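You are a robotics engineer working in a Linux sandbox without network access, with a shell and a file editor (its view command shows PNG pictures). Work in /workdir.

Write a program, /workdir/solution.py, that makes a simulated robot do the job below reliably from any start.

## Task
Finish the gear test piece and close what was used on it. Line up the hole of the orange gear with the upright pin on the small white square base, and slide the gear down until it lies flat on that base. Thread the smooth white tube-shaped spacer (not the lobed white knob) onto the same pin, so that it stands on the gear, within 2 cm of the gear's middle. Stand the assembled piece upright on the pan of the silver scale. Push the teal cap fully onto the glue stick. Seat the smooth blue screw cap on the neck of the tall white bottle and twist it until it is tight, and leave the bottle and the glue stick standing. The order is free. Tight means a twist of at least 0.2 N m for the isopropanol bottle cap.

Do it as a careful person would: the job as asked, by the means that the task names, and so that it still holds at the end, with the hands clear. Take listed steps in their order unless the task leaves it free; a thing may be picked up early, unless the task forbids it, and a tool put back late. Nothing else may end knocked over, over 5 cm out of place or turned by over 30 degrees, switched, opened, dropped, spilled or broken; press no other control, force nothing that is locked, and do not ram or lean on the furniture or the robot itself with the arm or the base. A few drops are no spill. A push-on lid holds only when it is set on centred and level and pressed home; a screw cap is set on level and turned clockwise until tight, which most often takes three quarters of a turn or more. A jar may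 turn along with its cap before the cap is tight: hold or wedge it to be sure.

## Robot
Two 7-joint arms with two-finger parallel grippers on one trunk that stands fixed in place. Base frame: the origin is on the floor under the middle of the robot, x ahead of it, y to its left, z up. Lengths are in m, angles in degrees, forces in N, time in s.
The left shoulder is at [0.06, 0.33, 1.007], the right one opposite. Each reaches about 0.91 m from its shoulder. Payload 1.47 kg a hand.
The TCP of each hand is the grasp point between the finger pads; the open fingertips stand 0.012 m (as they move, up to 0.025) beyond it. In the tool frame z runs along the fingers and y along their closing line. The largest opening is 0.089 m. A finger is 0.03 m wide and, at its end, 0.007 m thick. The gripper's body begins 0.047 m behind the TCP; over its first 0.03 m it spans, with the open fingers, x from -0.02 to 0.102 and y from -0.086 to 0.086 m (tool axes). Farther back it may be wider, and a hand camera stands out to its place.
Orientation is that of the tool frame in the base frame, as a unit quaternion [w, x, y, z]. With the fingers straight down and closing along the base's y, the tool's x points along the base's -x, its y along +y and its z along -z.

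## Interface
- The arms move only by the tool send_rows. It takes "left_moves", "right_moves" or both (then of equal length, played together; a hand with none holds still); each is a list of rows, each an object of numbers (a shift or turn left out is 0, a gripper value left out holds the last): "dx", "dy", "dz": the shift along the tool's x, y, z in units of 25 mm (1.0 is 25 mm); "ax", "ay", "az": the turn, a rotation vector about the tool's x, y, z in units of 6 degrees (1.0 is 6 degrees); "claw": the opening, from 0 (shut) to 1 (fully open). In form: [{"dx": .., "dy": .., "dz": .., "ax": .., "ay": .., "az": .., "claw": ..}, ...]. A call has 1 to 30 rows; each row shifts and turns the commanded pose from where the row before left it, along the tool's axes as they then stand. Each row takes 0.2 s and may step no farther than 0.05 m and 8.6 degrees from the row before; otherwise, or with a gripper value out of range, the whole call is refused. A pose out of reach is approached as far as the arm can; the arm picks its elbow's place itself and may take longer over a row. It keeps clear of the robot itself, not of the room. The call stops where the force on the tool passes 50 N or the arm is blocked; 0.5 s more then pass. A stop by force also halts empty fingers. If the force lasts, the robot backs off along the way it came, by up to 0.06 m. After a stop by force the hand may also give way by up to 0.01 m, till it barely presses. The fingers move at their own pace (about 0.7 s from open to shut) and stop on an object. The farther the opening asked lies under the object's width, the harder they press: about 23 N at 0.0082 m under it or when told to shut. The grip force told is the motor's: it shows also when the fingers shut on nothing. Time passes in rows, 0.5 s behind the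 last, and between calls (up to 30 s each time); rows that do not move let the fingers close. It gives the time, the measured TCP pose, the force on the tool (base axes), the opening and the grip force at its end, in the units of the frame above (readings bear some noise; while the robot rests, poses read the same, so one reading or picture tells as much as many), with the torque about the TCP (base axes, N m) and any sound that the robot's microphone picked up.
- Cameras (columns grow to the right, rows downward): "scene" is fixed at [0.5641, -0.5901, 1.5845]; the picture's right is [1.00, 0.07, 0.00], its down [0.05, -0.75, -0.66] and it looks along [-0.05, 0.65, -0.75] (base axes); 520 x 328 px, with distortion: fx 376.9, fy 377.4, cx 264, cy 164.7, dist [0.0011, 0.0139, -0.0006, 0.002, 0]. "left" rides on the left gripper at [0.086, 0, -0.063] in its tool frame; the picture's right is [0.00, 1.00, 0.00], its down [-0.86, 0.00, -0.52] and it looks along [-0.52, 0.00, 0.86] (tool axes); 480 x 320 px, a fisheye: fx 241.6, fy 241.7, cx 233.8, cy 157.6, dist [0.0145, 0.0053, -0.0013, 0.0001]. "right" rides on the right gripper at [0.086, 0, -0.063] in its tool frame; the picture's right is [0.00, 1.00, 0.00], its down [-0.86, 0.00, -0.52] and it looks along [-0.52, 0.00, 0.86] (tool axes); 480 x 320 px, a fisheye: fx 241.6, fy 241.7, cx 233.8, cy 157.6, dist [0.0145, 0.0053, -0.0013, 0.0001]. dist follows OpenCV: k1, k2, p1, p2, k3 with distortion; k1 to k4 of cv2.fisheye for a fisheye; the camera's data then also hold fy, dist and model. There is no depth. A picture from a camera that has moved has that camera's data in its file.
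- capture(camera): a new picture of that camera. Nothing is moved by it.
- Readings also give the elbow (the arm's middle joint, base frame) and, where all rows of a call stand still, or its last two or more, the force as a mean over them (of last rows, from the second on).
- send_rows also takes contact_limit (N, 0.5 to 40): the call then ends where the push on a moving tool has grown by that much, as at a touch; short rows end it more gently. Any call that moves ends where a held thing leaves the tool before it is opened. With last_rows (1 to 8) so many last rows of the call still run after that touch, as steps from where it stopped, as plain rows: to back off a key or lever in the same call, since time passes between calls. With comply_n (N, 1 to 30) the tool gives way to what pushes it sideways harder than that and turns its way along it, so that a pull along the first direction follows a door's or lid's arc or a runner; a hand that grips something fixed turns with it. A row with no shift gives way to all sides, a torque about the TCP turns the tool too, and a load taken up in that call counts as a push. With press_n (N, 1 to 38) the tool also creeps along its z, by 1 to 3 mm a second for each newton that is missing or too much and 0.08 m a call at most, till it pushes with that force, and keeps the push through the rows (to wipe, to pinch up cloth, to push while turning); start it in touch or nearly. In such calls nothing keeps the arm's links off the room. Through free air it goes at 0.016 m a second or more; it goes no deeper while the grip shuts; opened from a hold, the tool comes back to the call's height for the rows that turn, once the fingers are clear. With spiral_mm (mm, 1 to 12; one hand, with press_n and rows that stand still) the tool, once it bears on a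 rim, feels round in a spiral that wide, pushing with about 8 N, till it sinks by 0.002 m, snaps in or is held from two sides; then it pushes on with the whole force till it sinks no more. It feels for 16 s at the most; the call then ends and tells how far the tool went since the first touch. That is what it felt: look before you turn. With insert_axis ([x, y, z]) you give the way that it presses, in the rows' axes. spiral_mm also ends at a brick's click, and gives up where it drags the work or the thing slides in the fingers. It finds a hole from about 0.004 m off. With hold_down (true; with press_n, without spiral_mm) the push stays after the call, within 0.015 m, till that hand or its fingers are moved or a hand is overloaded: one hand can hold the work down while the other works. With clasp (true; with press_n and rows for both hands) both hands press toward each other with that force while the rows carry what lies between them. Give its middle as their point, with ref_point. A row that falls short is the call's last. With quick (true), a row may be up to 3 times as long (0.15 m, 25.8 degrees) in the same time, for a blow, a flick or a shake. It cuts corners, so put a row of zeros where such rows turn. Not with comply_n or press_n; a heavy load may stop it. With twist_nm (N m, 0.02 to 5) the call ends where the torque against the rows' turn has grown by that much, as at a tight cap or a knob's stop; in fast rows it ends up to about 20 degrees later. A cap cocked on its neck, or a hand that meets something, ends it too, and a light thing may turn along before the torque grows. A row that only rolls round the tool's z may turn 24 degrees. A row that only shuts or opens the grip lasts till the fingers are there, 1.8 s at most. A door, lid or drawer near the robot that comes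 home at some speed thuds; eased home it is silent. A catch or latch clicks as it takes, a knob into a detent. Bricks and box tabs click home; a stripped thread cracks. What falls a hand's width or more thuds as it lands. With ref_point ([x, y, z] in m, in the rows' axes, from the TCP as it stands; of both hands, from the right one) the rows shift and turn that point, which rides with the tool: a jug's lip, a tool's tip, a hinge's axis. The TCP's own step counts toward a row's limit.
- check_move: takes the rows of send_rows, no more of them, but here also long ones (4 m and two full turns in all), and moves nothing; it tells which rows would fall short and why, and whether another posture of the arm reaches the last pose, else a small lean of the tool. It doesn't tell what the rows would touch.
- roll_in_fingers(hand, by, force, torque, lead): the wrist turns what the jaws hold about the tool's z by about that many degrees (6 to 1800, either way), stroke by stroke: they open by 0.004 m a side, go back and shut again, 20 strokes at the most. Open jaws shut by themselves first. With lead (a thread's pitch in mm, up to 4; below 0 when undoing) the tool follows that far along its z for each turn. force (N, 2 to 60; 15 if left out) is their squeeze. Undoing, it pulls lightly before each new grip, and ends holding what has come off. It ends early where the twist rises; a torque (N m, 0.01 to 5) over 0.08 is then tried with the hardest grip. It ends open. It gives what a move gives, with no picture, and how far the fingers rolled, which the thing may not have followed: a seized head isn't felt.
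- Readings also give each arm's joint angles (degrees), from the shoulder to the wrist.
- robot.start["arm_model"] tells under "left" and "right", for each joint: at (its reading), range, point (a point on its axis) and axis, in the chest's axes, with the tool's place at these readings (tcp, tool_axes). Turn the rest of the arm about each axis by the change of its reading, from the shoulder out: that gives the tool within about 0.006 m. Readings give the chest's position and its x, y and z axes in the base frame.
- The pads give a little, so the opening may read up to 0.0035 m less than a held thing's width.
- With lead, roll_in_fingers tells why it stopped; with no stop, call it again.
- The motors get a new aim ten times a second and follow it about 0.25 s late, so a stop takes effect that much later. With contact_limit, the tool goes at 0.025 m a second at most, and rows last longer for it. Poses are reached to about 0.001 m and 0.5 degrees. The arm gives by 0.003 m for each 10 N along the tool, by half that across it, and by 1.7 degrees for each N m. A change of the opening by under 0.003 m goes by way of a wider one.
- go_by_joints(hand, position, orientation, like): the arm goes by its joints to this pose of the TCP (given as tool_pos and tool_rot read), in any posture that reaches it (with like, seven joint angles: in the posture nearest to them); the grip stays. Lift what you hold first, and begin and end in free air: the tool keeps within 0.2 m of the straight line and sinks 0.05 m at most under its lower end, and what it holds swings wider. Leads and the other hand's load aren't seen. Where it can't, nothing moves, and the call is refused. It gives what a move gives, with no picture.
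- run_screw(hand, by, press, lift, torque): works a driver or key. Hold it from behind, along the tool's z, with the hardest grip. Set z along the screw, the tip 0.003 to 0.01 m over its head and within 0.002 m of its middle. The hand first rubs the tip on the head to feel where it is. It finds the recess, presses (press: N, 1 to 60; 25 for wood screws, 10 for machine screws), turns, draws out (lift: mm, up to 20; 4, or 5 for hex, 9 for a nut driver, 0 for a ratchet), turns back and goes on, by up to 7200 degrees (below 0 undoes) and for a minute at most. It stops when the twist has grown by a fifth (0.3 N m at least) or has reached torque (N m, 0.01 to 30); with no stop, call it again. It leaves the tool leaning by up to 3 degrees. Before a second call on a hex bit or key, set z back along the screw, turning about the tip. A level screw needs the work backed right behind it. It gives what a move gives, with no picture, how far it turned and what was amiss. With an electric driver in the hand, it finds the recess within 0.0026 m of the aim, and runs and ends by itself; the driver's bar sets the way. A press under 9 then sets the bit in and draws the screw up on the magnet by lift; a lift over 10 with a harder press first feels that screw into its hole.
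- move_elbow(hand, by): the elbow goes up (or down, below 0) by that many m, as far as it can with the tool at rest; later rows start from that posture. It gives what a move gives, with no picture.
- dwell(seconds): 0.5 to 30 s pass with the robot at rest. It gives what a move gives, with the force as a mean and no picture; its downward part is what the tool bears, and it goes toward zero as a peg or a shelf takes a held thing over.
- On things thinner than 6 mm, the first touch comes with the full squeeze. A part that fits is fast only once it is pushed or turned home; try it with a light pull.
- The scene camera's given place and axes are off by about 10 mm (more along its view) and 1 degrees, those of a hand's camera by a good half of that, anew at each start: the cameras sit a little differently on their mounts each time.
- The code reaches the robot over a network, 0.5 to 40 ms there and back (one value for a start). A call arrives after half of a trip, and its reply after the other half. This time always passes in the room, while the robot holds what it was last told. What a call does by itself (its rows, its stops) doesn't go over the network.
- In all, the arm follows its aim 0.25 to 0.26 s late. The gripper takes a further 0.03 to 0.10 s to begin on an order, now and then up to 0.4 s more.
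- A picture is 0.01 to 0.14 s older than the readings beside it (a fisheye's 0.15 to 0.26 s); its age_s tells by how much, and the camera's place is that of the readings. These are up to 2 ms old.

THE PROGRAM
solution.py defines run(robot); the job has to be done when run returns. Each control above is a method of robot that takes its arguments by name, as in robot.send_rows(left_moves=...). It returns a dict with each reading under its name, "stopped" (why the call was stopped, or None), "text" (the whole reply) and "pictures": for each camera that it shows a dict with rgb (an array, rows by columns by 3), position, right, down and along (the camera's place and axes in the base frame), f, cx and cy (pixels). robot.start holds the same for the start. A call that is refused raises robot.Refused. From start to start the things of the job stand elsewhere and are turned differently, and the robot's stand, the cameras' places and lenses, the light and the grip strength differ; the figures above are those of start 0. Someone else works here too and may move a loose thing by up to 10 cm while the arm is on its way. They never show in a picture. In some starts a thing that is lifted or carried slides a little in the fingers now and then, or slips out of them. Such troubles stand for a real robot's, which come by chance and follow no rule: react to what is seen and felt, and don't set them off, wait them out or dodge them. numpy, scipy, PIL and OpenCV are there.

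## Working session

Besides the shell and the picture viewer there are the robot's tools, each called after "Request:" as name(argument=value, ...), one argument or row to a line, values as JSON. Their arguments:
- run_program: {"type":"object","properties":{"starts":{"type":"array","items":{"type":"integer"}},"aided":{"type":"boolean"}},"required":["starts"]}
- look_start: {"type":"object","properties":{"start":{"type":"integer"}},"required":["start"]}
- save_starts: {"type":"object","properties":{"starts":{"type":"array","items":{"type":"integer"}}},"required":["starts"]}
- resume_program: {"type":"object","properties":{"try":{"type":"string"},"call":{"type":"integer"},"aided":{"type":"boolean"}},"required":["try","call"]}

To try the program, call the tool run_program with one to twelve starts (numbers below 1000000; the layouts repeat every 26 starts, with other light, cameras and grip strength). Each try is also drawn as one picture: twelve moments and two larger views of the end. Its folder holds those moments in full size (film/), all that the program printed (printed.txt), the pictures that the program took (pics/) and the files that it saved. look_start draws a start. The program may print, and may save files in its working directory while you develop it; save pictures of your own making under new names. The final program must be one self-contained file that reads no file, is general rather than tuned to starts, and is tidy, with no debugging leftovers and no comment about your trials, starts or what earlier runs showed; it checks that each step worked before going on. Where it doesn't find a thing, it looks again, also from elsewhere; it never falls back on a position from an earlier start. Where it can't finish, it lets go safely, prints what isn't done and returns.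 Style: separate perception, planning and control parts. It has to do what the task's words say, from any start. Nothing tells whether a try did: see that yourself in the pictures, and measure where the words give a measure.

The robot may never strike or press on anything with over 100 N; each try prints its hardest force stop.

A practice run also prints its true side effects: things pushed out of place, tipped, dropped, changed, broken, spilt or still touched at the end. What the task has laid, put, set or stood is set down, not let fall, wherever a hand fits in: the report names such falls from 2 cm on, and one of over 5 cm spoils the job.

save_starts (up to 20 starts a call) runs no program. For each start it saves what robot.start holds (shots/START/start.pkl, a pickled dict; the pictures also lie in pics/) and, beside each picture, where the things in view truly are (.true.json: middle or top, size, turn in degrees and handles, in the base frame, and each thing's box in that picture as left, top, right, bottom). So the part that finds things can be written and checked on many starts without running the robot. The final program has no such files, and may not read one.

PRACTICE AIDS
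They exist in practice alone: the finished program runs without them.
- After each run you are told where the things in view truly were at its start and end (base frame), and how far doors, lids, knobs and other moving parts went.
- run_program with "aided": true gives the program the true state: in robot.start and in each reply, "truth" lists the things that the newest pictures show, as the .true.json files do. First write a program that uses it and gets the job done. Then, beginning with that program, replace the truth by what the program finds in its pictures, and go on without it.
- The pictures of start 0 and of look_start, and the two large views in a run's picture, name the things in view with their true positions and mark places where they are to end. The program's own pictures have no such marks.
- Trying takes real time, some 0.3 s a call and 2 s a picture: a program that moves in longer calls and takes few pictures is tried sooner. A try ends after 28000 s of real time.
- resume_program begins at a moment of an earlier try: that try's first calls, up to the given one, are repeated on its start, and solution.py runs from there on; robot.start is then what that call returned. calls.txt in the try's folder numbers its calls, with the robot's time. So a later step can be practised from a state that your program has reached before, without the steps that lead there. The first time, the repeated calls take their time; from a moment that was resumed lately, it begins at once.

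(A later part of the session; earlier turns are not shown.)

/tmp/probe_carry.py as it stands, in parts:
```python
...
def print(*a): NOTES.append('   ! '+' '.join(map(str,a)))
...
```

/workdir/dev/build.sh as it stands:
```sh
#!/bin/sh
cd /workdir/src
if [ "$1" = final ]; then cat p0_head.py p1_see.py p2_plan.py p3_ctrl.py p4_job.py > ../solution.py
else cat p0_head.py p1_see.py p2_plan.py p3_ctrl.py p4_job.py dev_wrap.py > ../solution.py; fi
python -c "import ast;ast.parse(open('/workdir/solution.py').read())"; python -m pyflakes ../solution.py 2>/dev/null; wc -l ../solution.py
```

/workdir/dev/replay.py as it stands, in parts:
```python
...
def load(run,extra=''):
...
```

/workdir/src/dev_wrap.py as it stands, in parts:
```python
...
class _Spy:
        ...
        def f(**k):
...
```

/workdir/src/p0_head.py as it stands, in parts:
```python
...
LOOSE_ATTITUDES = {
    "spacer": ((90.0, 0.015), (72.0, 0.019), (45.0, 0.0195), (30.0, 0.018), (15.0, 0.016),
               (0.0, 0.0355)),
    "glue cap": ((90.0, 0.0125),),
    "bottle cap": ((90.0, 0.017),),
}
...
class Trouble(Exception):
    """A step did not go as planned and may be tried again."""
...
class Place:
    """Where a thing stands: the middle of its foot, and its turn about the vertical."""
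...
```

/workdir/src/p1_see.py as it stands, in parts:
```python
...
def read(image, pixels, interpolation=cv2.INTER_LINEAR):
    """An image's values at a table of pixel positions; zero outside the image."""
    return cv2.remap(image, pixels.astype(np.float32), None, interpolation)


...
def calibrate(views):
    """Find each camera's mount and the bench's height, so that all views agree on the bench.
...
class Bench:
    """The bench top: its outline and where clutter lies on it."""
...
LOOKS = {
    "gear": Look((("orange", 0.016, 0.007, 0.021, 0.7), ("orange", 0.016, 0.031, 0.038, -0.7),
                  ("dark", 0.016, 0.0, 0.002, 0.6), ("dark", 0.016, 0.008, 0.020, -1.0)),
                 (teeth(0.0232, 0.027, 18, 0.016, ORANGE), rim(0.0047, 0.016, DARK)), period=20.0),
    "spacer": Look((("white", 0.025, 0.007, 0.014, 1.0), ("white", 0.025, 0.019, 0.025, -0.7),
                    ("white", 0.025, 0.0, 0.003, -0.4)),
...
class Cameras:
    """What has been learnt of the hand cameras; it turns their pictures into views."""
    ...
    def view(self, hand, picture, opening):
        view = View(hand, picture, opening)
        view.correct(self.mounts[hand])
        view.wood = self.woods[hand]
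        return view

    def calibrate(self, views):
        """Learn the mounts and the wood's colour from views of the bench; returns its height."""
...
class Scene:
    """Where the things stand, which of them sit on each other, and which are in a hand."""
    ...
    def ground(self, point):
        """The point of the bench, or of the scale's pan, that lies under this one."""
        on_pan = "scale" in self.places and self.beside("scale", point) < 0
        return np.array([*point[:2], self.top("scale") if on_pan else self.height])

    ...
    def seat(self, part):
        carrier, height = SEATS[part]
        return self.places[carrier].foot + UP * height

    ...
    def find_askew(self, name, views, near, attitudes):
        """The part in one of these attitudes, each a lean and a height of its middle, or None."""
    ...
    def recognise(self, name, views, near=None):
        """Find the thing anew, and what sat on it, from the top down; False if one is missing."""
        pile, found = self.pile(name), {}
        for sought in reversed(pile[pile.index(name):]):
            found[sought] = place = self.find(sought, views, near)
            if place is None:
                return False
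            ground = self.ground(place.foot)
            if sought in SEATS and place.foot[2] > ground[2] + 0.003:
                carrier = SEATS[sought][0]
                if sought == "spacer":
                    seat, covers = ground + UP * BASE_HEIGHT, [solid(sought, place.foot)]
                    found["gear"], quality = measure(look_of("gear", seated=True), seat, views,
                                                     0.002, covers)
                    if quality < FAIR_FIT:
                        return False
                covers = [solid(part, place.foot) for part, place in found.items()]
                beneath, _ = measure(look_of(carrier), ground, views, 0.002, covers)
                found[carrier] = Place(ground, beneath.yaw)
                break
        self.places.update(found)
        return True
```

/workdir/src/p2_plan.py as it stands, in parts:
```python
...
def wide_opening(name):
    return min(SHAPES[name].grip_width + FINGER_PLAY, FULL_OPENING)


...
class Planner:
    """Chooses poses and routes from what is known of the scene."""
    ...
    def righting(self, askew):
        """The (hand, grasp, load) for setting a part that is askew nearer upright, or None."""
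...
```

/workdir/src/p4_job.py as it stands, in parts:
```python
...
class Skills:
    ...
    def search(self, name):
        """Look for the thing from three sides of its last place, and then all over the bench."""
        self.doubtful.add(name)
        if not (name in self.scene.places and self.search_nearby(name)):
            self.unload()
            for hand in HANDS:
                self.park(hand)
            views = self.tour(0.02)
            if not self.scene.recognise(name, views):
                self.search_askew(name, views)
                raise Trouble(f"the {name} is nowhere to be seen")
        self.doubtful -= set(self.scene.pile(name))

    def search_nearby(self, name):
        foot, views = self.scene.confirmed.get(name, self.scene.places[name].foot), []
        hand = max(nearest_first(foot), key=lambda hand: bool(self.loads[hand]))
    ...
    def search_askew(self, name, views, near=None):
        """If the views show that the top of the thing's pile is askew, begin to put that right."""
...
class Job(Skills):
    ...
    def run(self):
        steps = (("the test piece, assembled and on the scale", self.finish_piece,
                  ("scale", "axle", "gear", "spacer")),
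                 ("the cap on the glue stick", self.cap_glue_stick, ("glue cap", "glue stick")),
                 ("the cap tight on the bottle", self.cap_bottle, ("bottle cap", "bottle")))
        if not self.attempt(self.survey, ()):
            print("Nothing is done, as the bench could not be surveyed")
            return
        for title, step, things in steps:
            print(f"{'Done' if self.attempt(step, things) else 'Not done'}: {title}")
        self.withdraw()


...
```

Request:
resume_program(
  try="062_start530067",
  call=136,
  aided=true,
)

```text
start 530067: the program ran to its end; ended at 232 s after 42 calls; force stops 0; side effects: none; picture: runs/066_start530067/film.png
truly, at the start (base frame, m): printed gear middle [0.357, -0.059, 0.768], turned 46.0 degrees; test axle foot top [0.363, 0.187, 0.767], turned 150.0 degrees; printed spacer middle [0.336, 0.017, 0.772], turned 40.0 degrees; printed test axle middle [0.363, 0.187, 0.782], turned 150.0 degrees; kitchen scale pan top [0.708, -0.1, 0.778], turned -90.0 degrees; glue stick middle [0.443, 0.156, 0.803], turned -55.0 degrees; isopropanol bottle middle [0.384, -0.254, 0.851], turned -177.0 degrees; glue stick cap middle [0.4, 0.28, 0.774], turned -90.0 degrees; sponge middle [0.6, 0.19, 0.776]; usb stick middle [0.575, 0.34, 0.764], turned -70.0 degrees; isopropanol bottle cap middle [0.45, -0.2, 0.768], turned -90.0 degrees; peeled brim middle [0.685, 0.235, 0.76], turned -162.0 degrees; slipped failed print middle [0.71, 0.112, 0.774], turned -90.0 degrees
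truly, at the end (base frame, m): printed gear middle [0.363, 0.188, 0.776], turned -12.0 degrees; test axle foot top [0.363, 0.188, 0.767], turned 150.0 degrees; printed spacer middle [0.363, 0.188, 0.796], turned 31.0 degrees; printed test axle middle [0.363, 0.188, 0.782], turned 150.0 degrees; kitchen scale pan top [0.708, -0.1, 0.778], turned -90.0 degrees; glue stick middle [0.443, 0.156, 0.803], turned -55.0 degrees; isopropanol bottle middle [0.384, -0.254, 0.851], turned -177.0 degrees; glue stick cap middle [0.4, 0.28, 0.774], turned -90.0 degrees; sponge middle [0.6, 0.19, 0.776]; usb stick middle [0.575, 0.34, 0.764], turned -70.0 degrees; peeled brim middle [0.685, 0.235, 0.76], turned -162.0 degrees; slipped failed print middle [0.71, 0.112, 0.774], turned -90.0 degrees; torn failed print middle [0.75, 0.148, 0.773], turned -78.0 degrees; scrap tray middle [0.75, 0.13, 0.777], turned 0.0 degrees; isopropanol bottle cap middle [0.45, -0.2, 0.768], turned -90.0 degrees; sanding block middle [0.585, 0.52, 0.775], turned -95.0 degrees
0.0575 on the base 0.06 8.1
0.0565 on the base 0.06 13.3
0.0555 on the base 0.0601 18.2
0.055 on the base 0.06 17.0
0.054 on the base 0.0599 26.9
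0.0565 at the gear 0.0559 0.0
   lifted 0.0559 0.0 [0.776]
0.0555 at the gear 0.0552 0.1
   lifted 0.0552 0.1 [0.776]
0.055 at the gear 0.0554 0.0
   lifted 0.0554 0.1 [0.776]
0.054 at the gear 0.0538 0.1
   lifted 0.0538 0.0 [0.776]
```

```bash
cd /workdir; dev/build.sh final; sed -n 1,28p src/p1_see.py; sed -n 243,366p src/p1_see.py; sed -n 466,552p src/p1_see.py
```

```text
2013 ../solution.py
# --------------------------------------------------------------------------------------
# Perception: camera calibration, a search by colour, and outlines fitted to edges
# --------------------------------------------------------------------------------------

CAMERA_IN_TOOL = np.array([0.0862, 0.0, -0.063])
CAMERA_AXES = Rotation.from_euler("YZ", [-31.14, 90.0], degrees=True).as_matrix()
WORK_AREA = ((0.2, 1.0), (-0.6, 0.75))
WITHIN_REACH = ((0.24, 0.74), (-0.55, 0.65))
SEARCH_RADIUS = 0.2
MAP_CELL, TEXTURE_CELL = 0.0025, 0.00125
DEPTH_DOUBT, CROSS_DOUBT = 0.0027, 0.0007
FAIR_FIT, GOOD_FIT, ASKEW_FIT = 0.33, 0.5, 0.6

# A cap's open end is patchier than this, seen from the side and from above.
OPEN_FROM_SIDE, OPEN_FROM_ABOVE = 0.08, 0.14

# Other round white things pass for the spacer unless more is asked of it.
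LEAST_FIT = {"spacer": 0.72}

# Mixes of red, green and blue that are high on things of these colours.
LIGHT, DARK = (0.1, 0.3, 0.6), (-0.4, -0.3, -0.3)
ORANGE, BLUE, TEAL = (0.9, 0.4, -0.8), (-0.8, 0.0, 0.8), (-0.9, 0.9, 0.0)

# An outline shows where the camera sees one of its faces: the wall's outer or inner side
# (1 or -1), or the upper or lower end (1 or -1).
ALL_ROUND, NEAR, FAR, UPPER_HOLE, LOWER_HOLE = (1, 1), (1, -1), (-1, 0), (0, 1), (0, -1)


        return self.grid[::4, ::4][self.from_edge[::4, ::4] > margin].astype(float)


@dataclass(frozen=True)
class Edge:
    """A closed anticlockwise outline; the mix of red, green and blue is higher inside it."""
    points: np.ndarray
    mix: tuple
    faces: tuple = ALL_ROUND


@dataclass(frozen=True)
class Look:
    """A thing's looks: rings (colour, height, inner radius, outer radius, weight) and edges.

    The edges repeat after a turn by the period, which is 0 for a round thing.
    """
    rings: tuple
    edges: tuple
    period: float = 0.0
    on_any_shade: bool = False
    lean: float = 0.0


def rim(radius, height, mix, faces=ALL_ROUND, count=40):
    return Edge(circle(radius, count) + UP * height, mix, faces)


def rounded_rectangle(sides, corner, height, mix):
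    half = np.array([*sides, 0.0]) / 2
    turns = [[1, 1, 0], [-1, 1, 0], [-1, -1, 0], [1, -1, 0], [1, 1, 0]] * half
    lines = []
    for start, end in zip(turns, turns[1:]):
        cut = corner * unit(end - start)
        lines.append(np.linspace(start + cut, end - cut, 20))
    return Edge(np.concatenate(lines) + UP * height, mix)


def teeth(root, tip, count, height, mix):
    angles = np.arange(8 * count) * 360.0 / (8 * count)
    radii = np.interp(np.cos(np.radians(count * angles)), (-0.5, 0.65), (root, tip))
    return Edge(radii[:, None] * heading(angles) + UP * height, mix)


LOOKS = {
    "gear": Look((("orange", 0.016, 0.007, 0.021, 0.7), ("orange", 0.016, 0.031, 0.038, -0.7),
                  ("dark", 0.016, 0.0, 0.002, 0.6), ("dark", 0.016, 0.008, 0.020, -1.0)),
                 (teeth(0.0232, 0.027, 18, 0.016, ORANGE), rim(0.0047, 0.016, DARK)), period=20.0),
    "spacer": Look((("white", 0.025, 0.007, 0.014, 1.0), ("white", 0.025, 0.019, 0.025, -0.7),
                    ("white", 0.025, 0.0, 0.003, -0.4)),
                   (rim(0.015, 0.025, LIGHT), rim(0.0058, 0.025, DARK))),
    "axle": Look((("white", 0.007, 0.0, 0.030, 1.0), ("white", 0.007, 0.044, 0.052, -1.0)),
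                 (rounded_rectangle((BASE_SIDE, BASE_SIDE), 0.003, BASE_HEIGHT, LIGHT),),
                 period=90.0, on_any_shade=True),
    "glue cap": Look((("teal", 0.028, 0.0, 0.011, 1.0), ("teal", 0.028, 0.018, 0.024, -1.0)),
                     (rim(0.0122, 0.028, TEAL), rim(0.0121, 0.0, TEAL, NEAR))),
    "glue stick": Look((("white", 0.087, 0.0, 0.008, 0.6), ("white", 0.068, 0.0, 0.011, 0.5),
                        ("white", 0.087, 0.018, 0.026, -0.7)),
                       (rim(0.0082, 0.087, LIGHT), rim(0.0124, 0.068, LIGHT, NEAR),
                        rim(0.0124, 0.0, DARK, NEAR, 20))),
    "bottle cap": Look((("blue", 0.016, 0.0, 0.015, 1.0), ("blue", 0.016, 0.021, 0.028, -1.0)),
                       (rim(0.0166, 0.016, BLUE), rim(0.0165, 0.0, BLUE, NEAR))),
    "bottle": Look((("grey", 0.14, 0.0, 0.030, 1.0), ("grey", 0.14, 0.045, 0.06, -0.7),
                    ("wood", 0.0, 0.045, 0.06, 0.3), ("wood", 0.0, 0.0, 0.03, -0.5),
                    ("blue", 0.166, 0.014, 0.019, 0.6)),
                   (rim(0.0128, 0.183, DARK), rim(0.017, 0.165, BLUE, NEAR, 60))),
    "scale": Look((("grey", 0.018, 0.0, 0.085, 1.0), ("wood", 0.018, 0.13, 0.15, 0.7)),
                  (rounded_rectangle(SCALE_SIDES, SCALE_CORNER, 0.018, (-0.8, 0.0, 1.0)),),
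                  period=180.0),
}

# The pin fills the seated gear's hole, and the seated cap runs into the blue ring on the neck.
SEATED_EDGES = {
    "gear": LOOKS["gear"].edges[:1],
    "bottle cap": (rim(0.0166, 0.016, BLUE, FAR), rim(0.017, -0.007, BLUE, NEAR)),
}

# In the fingers' shadow the spacer is now lighter, now darker than what lies behind it.
HELD_LOOKS = {
    "spacer": replace(LOOKS["spacer"], on_any_shade=True,
                      edges=(*LOOKS["spacer"].edges, rim(0.015, 0.0, LIGHT, NEAR))),
}


def look_of(name, seated=False):
    look = LOOKS[name]
    return replace(look, edges=SEATED_EDGES.get(name, look.edges)) if seated else look


def askew_look(name, lean):
    """The part about its middle, with its top tipped by this angle."""
    radius, half, rings = SHAPES[name].radius, SHAPES[name].height / 2, LOOKS[name].rings
    edges, colour = (rim(radius, half, LIGHT), rim(radius, -half, LIGHT, NEAR)), rings[0][0]
    if name == "spacer":
        edges += (rim(0.0058, half, DARK, UPPER_HOLE, 20), rim(0.0058, -half, DARK, LOWER_HOLE, 20))
        colour = "grey"
    if lean > LYING_LEAN:
        rings = ((colour, 0.0, 0.0, 0.011, 1.0), (colour, 0.0, 0.025, 0.031, -0.6))
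    else:
        rings = tuple((colour, half, *rest) for colour, _, *rest in rings)
    period = {0.0: 0.0, 90.0: 180.0}.get(lean, 360.0)
    return Look(rings, edges, period, on_any_shade=True, lean=lean)


def colour_candidates(look, views, floor, area, count=4):
    """The best (score, foot) pairs for a thing that stands at this height within the area."""
    border = max(ring[3] for ring in look.rings)
    area = [(low - border, high + border) for low, high in area]
    maps, score = {}, 0.0
    for colour, height, inner, outer, weight in look.rings:
        if (colour, height) not in maps:
            grid = level_grid(MAP_CELL, floor + height, area)
            maps[colour, height] = colour_map(views, colour, grid)
        reach = int(outer / MAP_CELL) + 1
        radii = MAP_CELL * np.hypot(*np.mgrid[-reach:reach + 1, -reach:reach + 1])
        kernel = ((radii >= inner) & (radii <= outer)).astype(np.float32)
        score = score + weight * cv2.filter2D(maps[colour, height], -1, kernel / kernel.sum())
    inside = (slice(int(border / MAP_CELL), -int(border / MAP_CELL)),) * 2
    score, feet = score[inside], level_grid(MAP_CELL, floor, area)[inside].astype(float)
    peaks = score == ndimage.maximum_filter(score, 9)
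    return [(score[peaks][k], feet[peaks][k]) for k in np.argsort(-score[peaks])[:count]]


class OutlineFit:


def solid(name, foot):
    """Points whose hull is the thing, taken as an upright cylinder."""
    ring = foot + circle(SHAPES[name].radius, 16)
    return np.vstack([ring, ring + UP * SHAPES[name].height])


def measure(look, foot, views, reach, covers=()):
    """The place, within reach of this foot, that best fits the edges, and the fit's quality."""
    fit = OutlineFit(look, views, covers)
    return fit.fine(*fit.coarse(foot, shift_grid(reach, max(0.001, reach / 8), *np.eye(3)[:2])))


def measure_load(load, view):
    """The load as it sits in the fingers now; a slide along the line of sight shows least well.

    The jaws centre a load, so an offset seen across them is the camera's own error. It is
    kept, as the camera makes the same error with the carrier.
    """
    fit = OutlineFit(HELD_LOOKS.get(load.name, LOOKS[load.name]), [view])
    expected = view.tool_point + view.tool_axes @ load.foot
    sight = unit(expected + UP * SHAPES[load.name].height / 2 - view.point)
    shifts = shift_grid(0.0182, 0.0007, view.tool_axes[:, 2])
    shifts = (shifts[:, None] + shift_grid(0.0045, 0.0015, view.tool_axes[:, 0])).reshape(-1, 3)
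    place, quality = fit.fine(*fit.coarse(expected, shifts), free_height=True)
    if quality < FAIR_FIT:
        return load
    seen = (place.foot - view.tool_point) @ view.tool_axes
    if load.seen is None:
        across = np.clip(seen, -0.001, 0.001) * [0, 1, 0]
        return replace(load, foot=load.foot + across, seen=seen)
    slide, sight = (seen - load.seen) * [1, 0, 1], sight @ view.tool_axes
    if np.hypot(slide @ sight / DEPTH_DOUBT, np.cross(slide, sight)[1] / CROSS_DOUBT) < 1:
        return load
    return replace(load, foot=load.foot + slide, seen=seen)


def patchiness(cap, middle, outward, views):
    """How unevenly one end of a cap is shaded; an end that no view shows counts as in doubt."""
    centre, spreads = middle + outward * SHAPES[cap].height / 2, []
    disc = shift_grid(0.8, 0.1, *np.eye(2))
    disc = disc[np.hypot(*disc.T) < 0.81]
    slopes = np.column_stack([disc, np.ones(len(disc))])
    for view in views:
        sight = unit(view.point - centre)
        across, facing = unit(np.cross(outward, sight)), sight @ outward
        spokes = SHAPES[cap].radius * np.array([across, facing * np.cross(outward, across)])
        pixels = view.project(centre + disc @ spokes)[None]
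        if facing > 0.25 and read(view.open_pixels, pixels, cv2.INTER_NEAREST).all():
            shades = read(view.tones, pixels)[0, :, 2]
            spreads.append(np.std(shades - slopes @ np.linalg.lstsq(slopes, shades, rcond=None)[0]))
    return np.mean(spreads or OPEN_FROM_SIDE)


def with_closed_top(askew, views):
    """A lying cap with its closed end counted as its top."""
    top, bottom = (patchiness(askew.name, askew.middle, heading(askew.yaw + turn), views)
                   for turn in (0.0, 180.0))
    return replace(askew, yaw=askew.yaw + 180.0) if top > bottom else askew


class Cameras:
    """What has been learnt of the hand cameras; it turns their pictures into views."""

    def __init__(self):
        self.mounts = {hand: np.zeros(6) for hand in HANDS}
        self.woods = {hand: np.zeros(3) for hand in HANDS}

    def view(self, hand, picture, opening):
        view = View(hand, picture, opening)
        view.correct(self.mounts[hand])
        view.wood = self.woods[hand]
        return view

    def calibrate(self, views):
        """Learn the mounts and the wood's colour from views of the bench; returns its height."""
        height, self.mounts = calibrate(views)
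        for hand in HANDS:
            own = [view for view in views if view.hand == hand]
            tones = np.concatenate([view.tones[view.open_pixels > 0] for view in own])
            self.woods[hand] = np.median(tones[(tones[:, 0] < -0.45) & (tones[:, 2] > 3.5)], axis=0)
            for view in own:
                view.wood = self.woods[hand]
        return height
```

```bash
cd /workdir; sed -n '/^class Planner/,$p' src/p2_plan.py; cat /tmp/sub.py; cat runs/062_start530067/pics/179_left.json | head -c 900
```

```text
class Planner:
    """Chooses poses and routes from what is known of the scene."""

    def __init__(self, scene):
        self.scene, self.places = scene, scene.places
        self.balked = []

    def balks(self, pose):
        """How often the hand has met something on its way down to poses like this one."""
        return sum(ramp(abs(pose.axes[:, 1] @ other.axes[:, 1]), 0.5, 1.0)
                   * ramp(pose.axes[:, 2] @ other.axes[:, 2], 0.0, 1.0)
                   for other in self.balked if level_distance(pose.point, other.point) < 0.04)

    def room(self, points, ignore=()):
        """Each point's distance from the things; nearness to clutter only counts as a drawback."""
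        scene = self.scene
        over_clutter = points[..., 2] - scene.height - CLUTTER_HEIGHT
        room = np.maximum(scene.bench.clutter_distance(points), over_clutter).clip(SAFE_CLEARANCE)
        for name in self.places.keys() - scene.carried - set(ignore):
            room = np.minimum(room, scene.distance(name, points))
        return room

    def clearance(self, poses, opening, load=None, ignore=()):
        points = hand_points(round(opening, 3))
        if load:
            points = np.vstack([points, load.points])
        cloud = np.concatenate([pose.point + points @ pose.axes.T for pose in poses])
        return min(self.room(cloud, ignore).min(), AMPLE_CLEARANCE)

    def lifted_clear(self, pose, load):
        """The pose, raised as far as it takes to keep well away from everything."""
        higher = [pose.shifted(UP * rise) for rise in np.arange(0.0, 0.16, 0.02)]
        return max(higher, key=lambda pose: self.clearance([pose], FULL_OPENING, load))

    def best(self, hand, options, name, ignore, wanted_spin=180.0):
        """Of (work pose, look pose) pairs, the one in reach with the most room, or None."""
        rated, spare = [], 0.004 if self.scene.carried else 0.008
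        for work, look in options:
            above = work.at_height(look.point[2])
            if not all(reaches(hand, pose, spare) for pose in (work, above, look)):
                continue
            poses = (work, work.towards(above, 0.5), above, look)
            room = self.clearance(poses, wide_opening(name), ignore=ignore)
            if room >= SAFE_CLEARANCE:
                drawback = 4e-5 * abs(spin(hand, work) - wanted_spin) + 0.06 * self.balks(work)
                rated.append((room - drawback, work, look))
        return max(rated, key=lambda option: option[0])[1:] if rated else None

    def underneath(self, foot):
        return ["scale"] if self.scene.ground(foot)[2] > self.scene.height else []

    def grasp(self, hand, name, tilt=0.0, wanted_spin=180.0):
        """The best (grasp pose, look pose) for picking the thing up, or None."""
        place, pile = self.places[name], self.scene.pile(name)
        yaws = place.yaw + np.arange(0, 360, 90.0 if name == "axle" else 10.0)
        top, below = max(map(self.scene.top, pile)), fingertip_length(wide_opening(name))
        ignore = pile + self.underneath(place.foot)
        for lift in (0.0, HIGH_GRIP) if name == "spacer" else (0.0,):
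            grasps = [grasp_pose(name, place.foot + UP * lift, yaw, tilt) for yaw in yaws]
            options = [(grasp, look_pose(grasp, top, below)) for grasp in grasps]
            if plan := self.best(hand, options, name, ignore, wanted_spin):
                return plan
        return None

    def righting(self, askew):
        """The (hand, grasp, load) for setting a part that is askew nearer upright, or None."""
        ignore = [askew.name, *self.underneath(askew.middle)]
        ways = [(hand, *way) for hand in nearest_first(askew.middle)
                for way in righting_grasps(askew)]
        for hand, grasps, end_tilt in sorted(ways, key=lambda way: min(map(self.balks, way[1]))):
            options = [(grasp, grasp.shifted(UP * 0.05)) for grasp in grasps]
            if plan := self.best(hand, options, askew.name, ignore):
                grasp = plan[0]
                up = replace(grasp, tilt=end_tilt).axes[2]
                middle = (askew.middle - grasp.point) @ grasp.axes
                foot = middle - askew.height_after(end_tilt - grasp.tilt) * up
                return hand, grasp, Load(askew.name, askew.width_in(grasp), foot, end_tilt)
        return None

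    def delivery(self, hand, load, foot, top, ignore=()):
        """The best (pose, look pose) for bringing the load's foot to this point, or None."""
        poses = [load.pose_for(foot, yaw) for yaw in np.arange(0, 360, 10.0)]
        options = [(pose, look_pose(pose, top, load.below)) for pose in poses]
        return self.best(hand, options, load.name,
                         [*ignore, *self.scene.pile(load.name), *self.underneath(foot)])

    def seating(self, hand, load):
        scene, carrier = self.scene, SEATS[load.name][0]
        return self.delivery(hand, load, scene.seat(load.name), scene.top(carrier),
                             ignore=scene.pile(carrier))

    def weighing(self, hand, load):
        """The piece goes in one low move to the pan's middle, or as near as is in reach."""
        for aim in np.linspace(self.scene.pan(), self.scene.ground(self.places["scale"].foot), 3):
            if plan := self.delivery(hand, load, aim, aim[2]):
                return plan[0], plan[0].shifted(UP * CARRY_ABOVE)
        return None

    def drag(self, middle):
        """The (hand, grasp, end) for drawing the piece from the scale by its spacer, or None."""
        scene, pile = self.scene, self.scene.pile("axle")
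        foot = middle - UP * (0.0125 - HIGH_GRIP)
        outward = scene.away_from_scale(foot)
        yaw = np.degrees(np.arctan2(outward[1], outward[0]))
        gap = max(DRAG_GAP - scene.beside("scale", foot), 0.02)
        base = scene.ground(foot) + circle(SHAPES["axle"].radius)
        shifts = [gap / np.cos(np.radians(swing)) * heading(yaw + swing)
                  for swing in (0, 25, -25, 45, -45)]
        rooms = [min(self.room(base + shift, pile + ["scale"]).min(), 0.02) for shift in shifts]
        shift = shifts[np.argmax(rooms - 0.02 * np.array(shifts)[:, 0])]
        for hand, skew, tilt in product(nearest_first(foot), (0, 30, -30), TILTS):
            grasps = [grasp_pose("spacer", foot, yaw + skew + turn, tilt) for turn in (0, 180)]
            options = [(grasp, grasp.shifted(shift + UP * 0.05)) for grasp in grasps]
            if plan := self.best(hand, options, "spacer", pile):
                return hand, plan[0], plan[0].shifted(shift)
        return None

    def one_handed(self, name, deliver, tilts):
        """A (hand, tilt) with which one hand can both pick the thing and deliver it."""
        place = self.places[name]
        for tilt, hand in product(tilts, nearest_first(place.foot)):
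            plan = self.grasp(hand, name, tilt)
            if plan and deliver(hand, Load.taken(name, place, plan[0])):
                return hand, tilt
        return None

    def crowding(self, name, spots):
        """For each other movable pile, by its bottom: how much too near it is to these spots."""
        others = {self.scene.pile(other)[0] for other in self.places}
        return {other: np.maximum(max(ELBOW_ROOM[name], ELBOW_ROOM[other])
                                  - level_distance(spots, self.places[other].foot), 0.0)
                for other in others - {"scale", *self.scene.pile(name)}}

    def hindrance(self, name, stuck):
        """The pile that crowds the thing most and is not stuck itself, or None."""
        crowding = self.crowding(name, self.places[name].foot)
        too_near = [other for other in crowding.keys() - set(stuck) if crowding[other] > 0]
        return max(too_near, key=crowding.get, default=None)

    def holds(self, hand):
        """Side grasps on the bottle's body as (pose, run-in pose), the roomiest first."""
        foot, rated = self.places["bottle"].foot, []
        for swing in (30, 45, 60, 75, 90, -30, -45, -60, -75, -90):
            yaw = azimuth(hand, foot) + swing
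            hold = Pose(foot + UP * HOLD_HEIGHT - HOLD_SHORT * heading(yaw), yaw, HOLD_TILT)
            run_in = hold.shifted(-HOLD_RUN_IN * heading(yaw))
            room = self.clearance((hold, run_in), FULL_OPENING, ignore=self.scene.pile("bottle"))
            behind = hold.point - 0.3 * heading(yaw)
            crowding = max(0.0, 0.4 - level_distance(behind, SHOULDERS[other_hand(hand)]))
            if spare_reach(hand, hold) > 0.004 and room >= SAFE_CLEARANCE:
                rated.append((room - 2e-4 * abs(abs(swing) - 45) - 0.2 * crowding, hold, run_in))
        return [option[1:] for option in sorted(rated, key=lambda option: -option[0])]

    def free_spots(self, name, near, hands):
        """The free spots that these hands reach with ease; roomy ones near a point come first."""
        shape, own = SHAPES[name], self.scene.pile(name)
        spots = self.scene.bench.spots(shape.radius + 0.03)
        spots = spots[self.room(spots, own) > shape.radius + 0.025]
        spots = spots[self.room(spots + UP * 0.07, own + ["scale"]) >= AMPLE_CLEARANCE]
        for pose in self.balked:
            spots = spots[level_distance(spots, pose.point) > 0.05]
        overs = [Pose(spot + UP * (shape.height + 0.05), 0.0) for spot in spots]
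        spots = spots[[all(spare_reach(hand, over) > 0.035 for hand in hands) for over in overs]]
        drawbacks = level_distance(spots, near) + 5 * sum(self.crowding(name, spots).values())
        return spots[np.argsort(drawbacks)]

    def resting_pose(self, hand, load, near, hands):
        """The pose that puts the load on a free spot near a point."""
        spots = self.free_spots(load.name, near, hands)
        while len(spots):
            spot = spots[0]
            if plan := self.delivery(hand, load, spot, spot[2]):
                return plan[0]
            spots = spots[level_distance(spots, spot) > 0.025]
        raise Trouble(f"there is no room to put the {load.name} down")

    def climbing_poses(self, hand, start, goal, load):
        """Low poses with room to climb, close by a high goal, for a part that is still low."""
        level = self.scene.height + CARRY_ABOVE + load.below
        if not start.point[2] < level < goal.point[2] - 0.04:
            return
        around = goal.point + np.vstack([circle(radius, 12) for radius in (0.03, 0.055, 0.08)])
        efforts = 2 * level_distance(around, goal.point) + level_distance(around, start.point)
        for point in filter(self.scene.bench.is_under, around[np.argsort(efforts)]):
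            high = replace(goal, point=point)
            climb = (high.at_height(level), high)
            if (all(reaches(hand, pose, 0.004) for pose in climb)
                    and self.clearance(climb, load.width, load) > 0.02):
                yield climb[0]

    def way(self, hand, start, goal, opening, load):
        """Waypoints to the goal. A load that would tumble if it slipped from high up keeps low."""
        route = partial(self.route, hand, opening, load)
        if not load:
            return route(start, goal, self.scene.height + 0.135)
        for low in self.climbing_poses(hand, start, goal, load) if load.name in TUMBLERS else ():
            run_up = route(start, low, low.point[2])
            if run_up[0].point[2] < low.point[2] + 0.03:
                return run_up + route(low, goal, goal.point[2])
        return route(start, goal, goal.point[2])

    def route(self, hand, opening, load, start, goal, level):
        """Waypoints from start to goal: up, across as near the wanted level as is clear, down."""
        start, goal = unwound(hand, start), unwound(hand, goal)
        aside = np.cross(UP, unit((goal.point - start.point) * [1, 1, 0]))
        effort = (12 if load and load.name in TUMBLERS else 3, 1)
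        options = sorted(product(RISES, DETOURS), key=lambda pair: np.abs(pair) @ effort)
        best = (-np.inf, [goal])
        for rise, detour in options:
            first = start.at_height(max(level + rise, start.point[2]))
            last = goal.at_height(max(level + rise, goal.point[2]))
            via = first.towards(last, 0.5).shifted(detour * aside)
            if min(spare_reach(hand, pose) for pose in (first, via, last)) < 0.002:
                continue
            if detour and not self.scene.bench.is_under(via.point):
                continue
            count = int(max(np.linalg.norm(first.point - via.point) / 0.015,
                            abs(via.yaw - first.yaw) / 8)) + 2
            poses = [a.towards(b, share) for a, b in ((first, via), (via, last))
                     for share in np.linspace(0, 1, count)]
            room = self.clearance(poses, opening, load)
            if room > best[0]:
                best = (room, [first, via, last, goal])
            if room >= 0.012:
                break
        return best[1]


def sub(f,a,b,n=1):
    f='/workdir/src/'+f; s=open(f).read(); assert s.count(a)==n,(f,a,s.count(a)); open(f,'w').write(s.replace(a,b))
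{"position": [0.393, 0.1254, 1.1337], "right": [-0.6444, 0.7647, 0.0016], "down": [0.6558, 0.5516, 0.5155], "along": [0.3934, 0.3332, -0.8569], "f": 241.6, "cx": 233.8, "cy": 157.6, "fy": 241.7, "dist": [0.0145, 0.0053, -0.0013, 0.0001], "model": "fisheye", "age_s": 0.219}
```

```bash
cd /workdir; sed -n '/^def righting_grasps/,/^class Planner/p' src/p2_plan.py; grep -n "SAFE_CLEARANCE\b.*=\|HIGH_GRIP.*=" src/p2_plan.py | head -3; ls runs/062_start530067/pics/*.png | xargs -n1 basename | sed -n 36,60p | tr '\n' ' '
python - <<'E'
import sys; sys.path.insert(0,'/tmp'); from sub import sub
sub('p1_see.py','''        self.places.update(found)
        return True
''','''        self.places.update(found)
        return True

    def recognise_remains(self, name, views):
        """Find a thing that has lost the top of its pile; returns the parts that have come off."""
        pile, before, lost = self.pile(name), dict(self.places), set()
        for part in reversed(pile[pile.index(name) + 1:]):
            lost.add(part)
            self.places[part] = Place(self.ground(before[part].foot))
            if self.recognise(name, views):
                return lost
        self.places.update(before)
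        return set()
''')
sub('p0_head.py','''               (0.0, 0.0355)),''','''               (0.0, 0.0285), (0.0, 0.0355)),''')
sub('p4_job.py','''                self.search_askew(name, views)
                raise Trouble(f"the {name} is nowhere to be seen")
''','''                self.search_askew(name, views)
                lost = self.scene.recognise_remains(name, views)
                self.doubtful |= lost
                raise Trouble(f"something has come off the {name}" if lost
                              else f"the {name} is nowhere to be seen")
''')
sub('p4_job.py','''("scale", "axle", "gear", "spacer")),''','''("scale", "axle", "spacer", "gear")),''')
E
dev/build.sh final
cat > dev/apart.py <<'E'
import sys,glob,json,cv2,numpy as np,types
m=types.ModuleType('sol'); sys.modules['sol']=m; exec(compile(open('/workdir/solution.py').read(),'solution','exec'),m.__dict__)
d='/workdir/runs/062_start530067/pics/'
def pic(f):
    p=json.load(open(f[:-4]+'.json')); p['rgb']=cv2.imread(f)[:,:,::-1].copy(); return p
fs=sorted(f for f in glob.glob(d+'*.png') if 'scene' not in f)
num=lambda f:int(f.split('/')[-1].split('_')[0]); hand=lambda f:f[:-4].split('_')[-1]
fs.sort(key=num)
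cams=m.Cameras()
V=[cams.view(hand(f),pic(f),m.FULL_OPENING) for f in fs if num(f)<=40]
sc=m.Scene(cams.calibrate(V))
for n in sorted(m.SHAPES,key=lambda n:n!='scale'): print(n,sc.recognise(n,V))
sc.bench=m.Bench(sc,V)
foot=np.array([.545,-.1,sc.height]); sc.places['axle']=m.Place(foot,50); sc.places['gear']=m.Place(sc.seat('gear')); sc.places['spacer']=m.Place(sc.seat('spacer'))
base=dict(sc.places)
_me=m.measure
def me(look,foot,views,reach,covers=()):
    p,q=_me(look,foot,views,reach,covers); print('      measure',[k for k in m.LOOKS if m.LOOKS[k].rings is look.rings][0],p.foot.round(3),round(q,2)); return p,q
m.measure=me
later=[f for f in fs if num(f)>=167]
op={'left':.048,'right':m.wide_opening('axle')}
for r in range(3):
    grp=later[15*r:15*r+15]; print([f.split('/')[-1] for f in grp])
    W=[cams.view(hand(f),pic(f),op[hand(f)]) for f in grp]; near,tour=W[:3],W[3:]
    sc.places.update(base)
    print('near',sc.recognise('axle',near,foot)); print('tour',sc.recognise('axle',tour))
    print('remains',sc.recognise_remains('axle',tour),{k:sc.places[k].foot.round(3) for k in m.PIECE})
    print('spacer near',sc.recognise('spacer',near,foot)); a=sc.find_askew('spacer',near,foot,m.LOOSE_ATTITUDES['spacer']); print(a)
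    if a: print(m.Planner(sc).righting(a))
E
cd dev; OMP_NUM_THREADS=1 python apart.py
```

```text
def righting_grasps(askew):
    """Sets of like grasps on a part that is askew, each with the tilt at which to put it down.

    The last ones do not turn the part, and only get it to a roomier spot.
    """
    ends = askew.yaw + np.array([0.0, 180.0])
    if askew.lean < LYING_LEAN:
        foot = askew.middle - UP * (SHAPES[askew.name].height / 2 - HIGH_GRIP)
        for skew, tilt in product((0, 30, -30, 60, -60, 90), TILTS):
            yield [grasp_pose(askew.name, foot, yaw + skew, tilt) for yaw in ends], tilt
        return
    turns = TURNS_TO_SIDE if askew.lean == UPSIDE_DOWN else TURNS_TO_FOOT
    for tilt, end_tilt in (*turns, *zip(TILTS, TILTS)):
        if askew.lean == UPSIDE_DOWN:
            yaws = np.arange(0.0, 360.0, 20.0)
        elif askew.name == "spacer" or tilt == end_tilt:
            yaws = ends
        else:
            yaws = ends[1:] if end_tilt > tilt else ends[:1]
        yield [turning_pose(askew, yaw, tilt, end_tilt) for yaw in yaws], end_tilt
    for tilt in TILTS:
        yield [turning_pose(askew, yaw, tilt, tilt) for yaw in ends + 90.0], tilt


def look_pose(pose, top, below):
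    """A pose over and behind this one that clears a top by what hangs below the TCP."""
    return pose.at_height(top + LOOK_ABOVE + below).shifted(LOOK_BACK * heading(pose.yaw))


def search_poses(hand, point):
    """Poses that look from three sides at the bench under this point, as near as is in reach."""
    inward = unit((SHOULDERS[hand] - point) * [1, 1, 0])
    for turn in (180.0, 100.0, 260.0):
        yaw = azimuth(hand, point) + turn
        pose = Pose(point - 0.05 * heading(yaw), yaw)
        nearer = (pose.shifted(shift * inward) for shift in np.arange(0.0, 0.5, 0.02))
        yield next((pose for pose in nearer if reaches(hand, pose, 0.02)), parking_pose(hand))


def nearest_first(point):
    return sorted(HANDS, key=lambda hand: level_distance(point, SHOULDERS[hand]))


class Planner:
13:HIGH_GRIP, DRAG_GAP = 0.007, 0.08
17:SAFE_CLEARANCE, AMPLE_CLEARANCE = 0.006, 0.03
217:        for lift in (0.0, HIGH_GRIP) if name == "spacer" else (0.0,):
167_right.png 170_right.png 174_right.png 179_left.png 181_right.png 184_left.png 186_right.png 189_left.png 191_right.png 195_left.png 197_right.png 200_left.png 202_right.png 205_left.png 207_right.png 210_left.png 213_right.png 218_right.png 221_right.png 224_right.png 228_right.png 231_right.png 236_left.png 238_right.png 241_left.png 2027 ../solution.py
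scale True
gear True
spacer True
axle True
glue cap True
glue stick True
bottle cap True
bottle True
['167_right.png', '170_right.png', '174_right.png', '179_left.png', '181_right.png', '184_left.png', '186_right.png', '189_left.png', '191_right.png', '195_left.png', '197_right.png', '200_left.png', '202_right.png', '205_left.png', '207_right.png']
      measure spacer [ 0.611 -0.231  0.76 ] 0.57
      measure spacer [ 0.53  -0.098  0.76 ] 0.42
      measure spacer [ 0.54  -0.117  0.76 ] 0.4
      measure spacer [ 0.54  -0.105  0.783] 0.41
      measure spacer [ 0.371 -0.239  0.783] 0.33
      measure spacer [ 0.615 -0.209  0.783] 0.24
      measure spacer [ 0.788 -0.165  0.778] 0.35
      measure spacer [ 0.79  -0.164  0.801] 0.18
      measure spacer [ 0.778 -0.095  0.801] 0.4
      measure spacer [ 0.8   -0.087  0.801] 0.31
near False
      measure spacer [ 0.61 -0.23  0.76] 0.83
      measure spacer [ 0.535 -0.105  0.76 ] 0.31
      measure spacer [0.661 0.511 0.76 ] 0.39
      measure spacer [ 0.536 -0.106  0.783] 0.41
      measure spacer [0.441 0.157 0.783] 0.19
      measure gear [0.41  0.269 0.76 ] 0.07
      measure gear [0.664 0.634 0.76 ] 0.18
      measure gear [0.65  0.621 0.767] 0.04
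      measure gear [ 0.602 -0.159  0.778] 0.15
tour False
      measure gear [0.41  0.269 0.76 ] 0.07
      measure gear [0.664 0.634 0.76 ] 0.18
      measure gear [0.65  0.621 0.767] 0.04
      measure gear [ 0.602 -0.159  0.778] 0.15
      measure axle [0.38  0.081 0.76 ] 0.97
remains {'gear', 'spacer'} {'axle': array([0.38 , 0.081, 0.76 ]), 'gear': array([ 0.545, -0.1  ,  0.76 ]), 'spacer': array([ 0.545, -0.1  ,  0.76 ])}
      measure spacer [ 0.611 -0.231  0.76 ] 0.57
      measure spacer [ 0.53  -0.098  0.76 ] 0.42
      measure spacer [ 0.54  -0.117  0.76 ] 0.4
      measure spacer [ 0.54  -0.105  0.783] 0.41
      measure spacer [ 0.371 -0.239  0.783] 0.33
      measure spacer [ 0.615 -0.209  0.783] 0.24
      measure spacer [ 0.788 -0.165  0.778] 0.35
      measure spacer [ 0.79  -0.164  0.801] 0.18
      measure spacer [ 0.778 -0.095  0.801] 0.4
      measure spacer [ 0.8   -0.087  0.801] 0.31
spacer near False
Askew(name='spacer', middle=array([ 0.53603481, -0.10662395,  0.78841583]), yaw=np.float64(1.6763559070928778e-10), lean=0.0)
('right', Pose(point=array([ 0.53603481, -0.10662395,  0.81378758]), yaw=np.float64(180.00000000016763), tilt=0.0), Load(name='spacer', width=0.03, foot=array([4.63795146e-18, 0.00000000e+00, 3.78717477e-02]), tilt=0.0, turn=0.0, seen=None))
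['210_left.png', '213_right.png', '218_right.png', '221_right.png', '224_right.png', '228_right.png', '231_right.png', '236_left.png', '238_right.png', '241_left.png', '243_right.png', '246_left.png', '248_right.png', '251_left.png', '253_right.png']
      measure spacer [ 0.61  -0.232  0.76 ] 0.59
      measure spacer [ 0.539 -0.096  0.76 ] 0.52
      measure spacer [ 0.518 -0.109  0.76 ] 0.37
      measure spacer [0.364 0.065 0.76 ] 0.19
      measure spacer [ 0.6   -0.234  0.783] 0.41
      measure spacer [ 0.543 -0.106  0.783] 0.52
      measure spacer [0.374 0.036 0.783] 0.18
      measure spacer [0.388 0.09  0.783] 0.2
      measure spacer [ 0.776 -0.084  0.778] 0.15
      measure spacer [ 0.617 -0.038  0.778] 0.15
      measure spacer [ 0.582 -0.179  0.801] 0.15
      measure spacer [ 0.779 -0.087  0.801] 0.18
      measure spacer [ 0.635 -0.044  0.801] 0.15
near False
      measure spacer [ 0.61 -0.23  0.76] 0.68
      measure spacer [ 0.536 -0.103  0.76 ] 0.25
      measure spacer [0.66 0.51 0.76] 0.4
      measure spacer [ 0.535 -0.106  0.783] 0.26
      measure spacer [0.439 0.156 0.783] 0.18
      measure spacer [0.644 0.497 0.783] 0.4
tour False
      measure gear [0.408 0.269 0.76 ] 0.08
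      measure gear [0.416 0.264 0.767] 0.01
      measure axle [0.38  0.081 0.76 ] 0.98
remains {'gear', 'spacer'} {'axle': array([0.38 , 0.081, 0.76 ]), 'gear': array([ 0.545, -0.1  ,  0.76 ]), 'spacer': array([ 0.545, -0.1  ,  0.76 ])}
      measure spacer [ 0.61  -0.232  0.76 ] 0.59
      measure spacer [ 0.539 -0.096  0.76 ] 0.52
      measure spacer [ 0.518 -0.109  0.76 ] 0.37
      measure spacer [0.364 0.065 0.76 ] 0.19
      measure spacer [ 0.6   -0.234  0.783] 0.41
      measure spacer [ 0.543 -0.106  0.783] 0.52
      measure spacer [0.374 0.036 0.783] 0.18
      measure spacer [0.388 0.09  0.783] 0.2
      measure spacer [ 0.776 -0.084  0.778] 0.15
      measure spacer [ 0.617 -0.038  0.778] 0.15
      measure spacer [ 0.582 -0.179  0.801] 0.15
      measure spacer [ 0.779 -0.087  0.801] 0.18
      measure spacer [ 0.635 -0.044  0.801] 0.15
spacer near False
Askew(name='spacer', middle=array([ 0.53603076, -0.10673153,  0.78863238]), yaw=np.float64(7.856636534972919e-11), lean=0.0)
('right', Pose(point=array([ 0.53603076, -0.10673153,  0.81400413]), yaw=np.float64(180.00000000007856), tilt=0.0), Load(name='spacer', width=0.03, foot=array([4.63795146e-18, 0.00000000e+00, 3.78717477e-02]), tilt=0.0, turn=0.0, seen=None))
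['257_left.png', '259_right.png', '262_left.png', '264_right.png', '267_left.png', '269_right.png', '275_right.png', '278_right.png', '282_right.png', '286_left.png', '288_right.png', '291_left.png', '293_right.png', '297_left.png', '299_right.png']
      measure spacer [ 0.534 -0.105  0.76 ] 0.52
      measure spacer [ 0.61  -0.231  0.76 ] 0.84
      measure spacer [0.379 0.073 0.76 ] 0.35
      measure spacer [ 0.537 -0.104  0.783] 0.4
      measure spacer [ 0.611 -0.225  0.783] 0.36
      measure spacer [ 0.349 -0.269  0.783] 0.47
      measure spacer [ 0.366 -0.241  0.783] 0.42
      measure spacer [ 0.597 -0.112  0.778] 0.35
      measure spacer [ 0.596 -0.094  0.778] 0.37
      measure spacer [ 0.603 -0.155  0.778] 0.33
      measure spacer [ 0.599 -0.153  0.801] 0.22
      measure spacer [ 0.602 -0.06   0.801] 0.28
      measure spacer [ 0.596 -0.114  0.801] 0.39
      measure gear [ 0.368 -0.284  0.76 ] 0.19
      measure gear [ 0.536 -0.106  0.76 ] 0.51
      measure gear [ 0.377 -0.282  0.767] 0.12
      measure gear [ 0.537 -0.105  0.767] 0.32
      measure gear [ 0.603 -0.151  0.778] 0.2
      measure gear [ 0.605 -0.146  0.785] 0.09
      measure axle [0.38 0.08 0.76] 0.96
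near True
      measure axle [0.38  0.082 0.76 ] 0.98
tour True
remains set() {'axle': array([0.38 , 0.082, 0.76 ]), 'gear': array([ 0.536, -0.106,  0.76 ]), 'spacer': array([ 0.61 , -0.231,  0.76 ])}
      measure spacer [ 0.534 -0.105  0.76 ] 0.52
      measure spacer [ 0.61  -0.231  0.76 ] 0.84
      measure spacer [0.379 0.073 0.76 ] 0.35
      measure spacer [ 0.537 -0.104  0.783] 0.4
      measure spacer [ 0.611 -0.225  0.783] 0.36
      measure spacer [ 0.349 -0.269  0.783] 0.47
      measure spacer [ 0.366 -0.241  0.783] 0.42
      measure spacer [ 0.597 -0.112  0.778] 0.35
      measure spacer [ 0.596 -0.094  0.778] 0.37
      measure spacer [ 0.603 -0.155  0.778] 0.33
      measure spacer [ 0.599 -0.153  0.801] 0.22
      measure spacer [ 0.602 -0.06   0.801] 0.28
      measure spacer [ 0.596 -0.114  0.801] 0.39
spacer near True
Askew(name='spacer', middle=array([ 0.53614718, -0.10658977,  0.78927968]), yaw=np.float64(8.985071129363839e-11), lean=0.0)
('right', Pose(point=array([ 0.53614718, -0.10658977,  0.81465142]), yaw=np.float64(180.00000000008984), tilt=0.0), Load(name='spacer', width=0.03, foot=array([4.63795146e-18, 0.00000000e+00, 3.78717477e-02]), tilt=0.0, turn=0.0, seen=None))
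```

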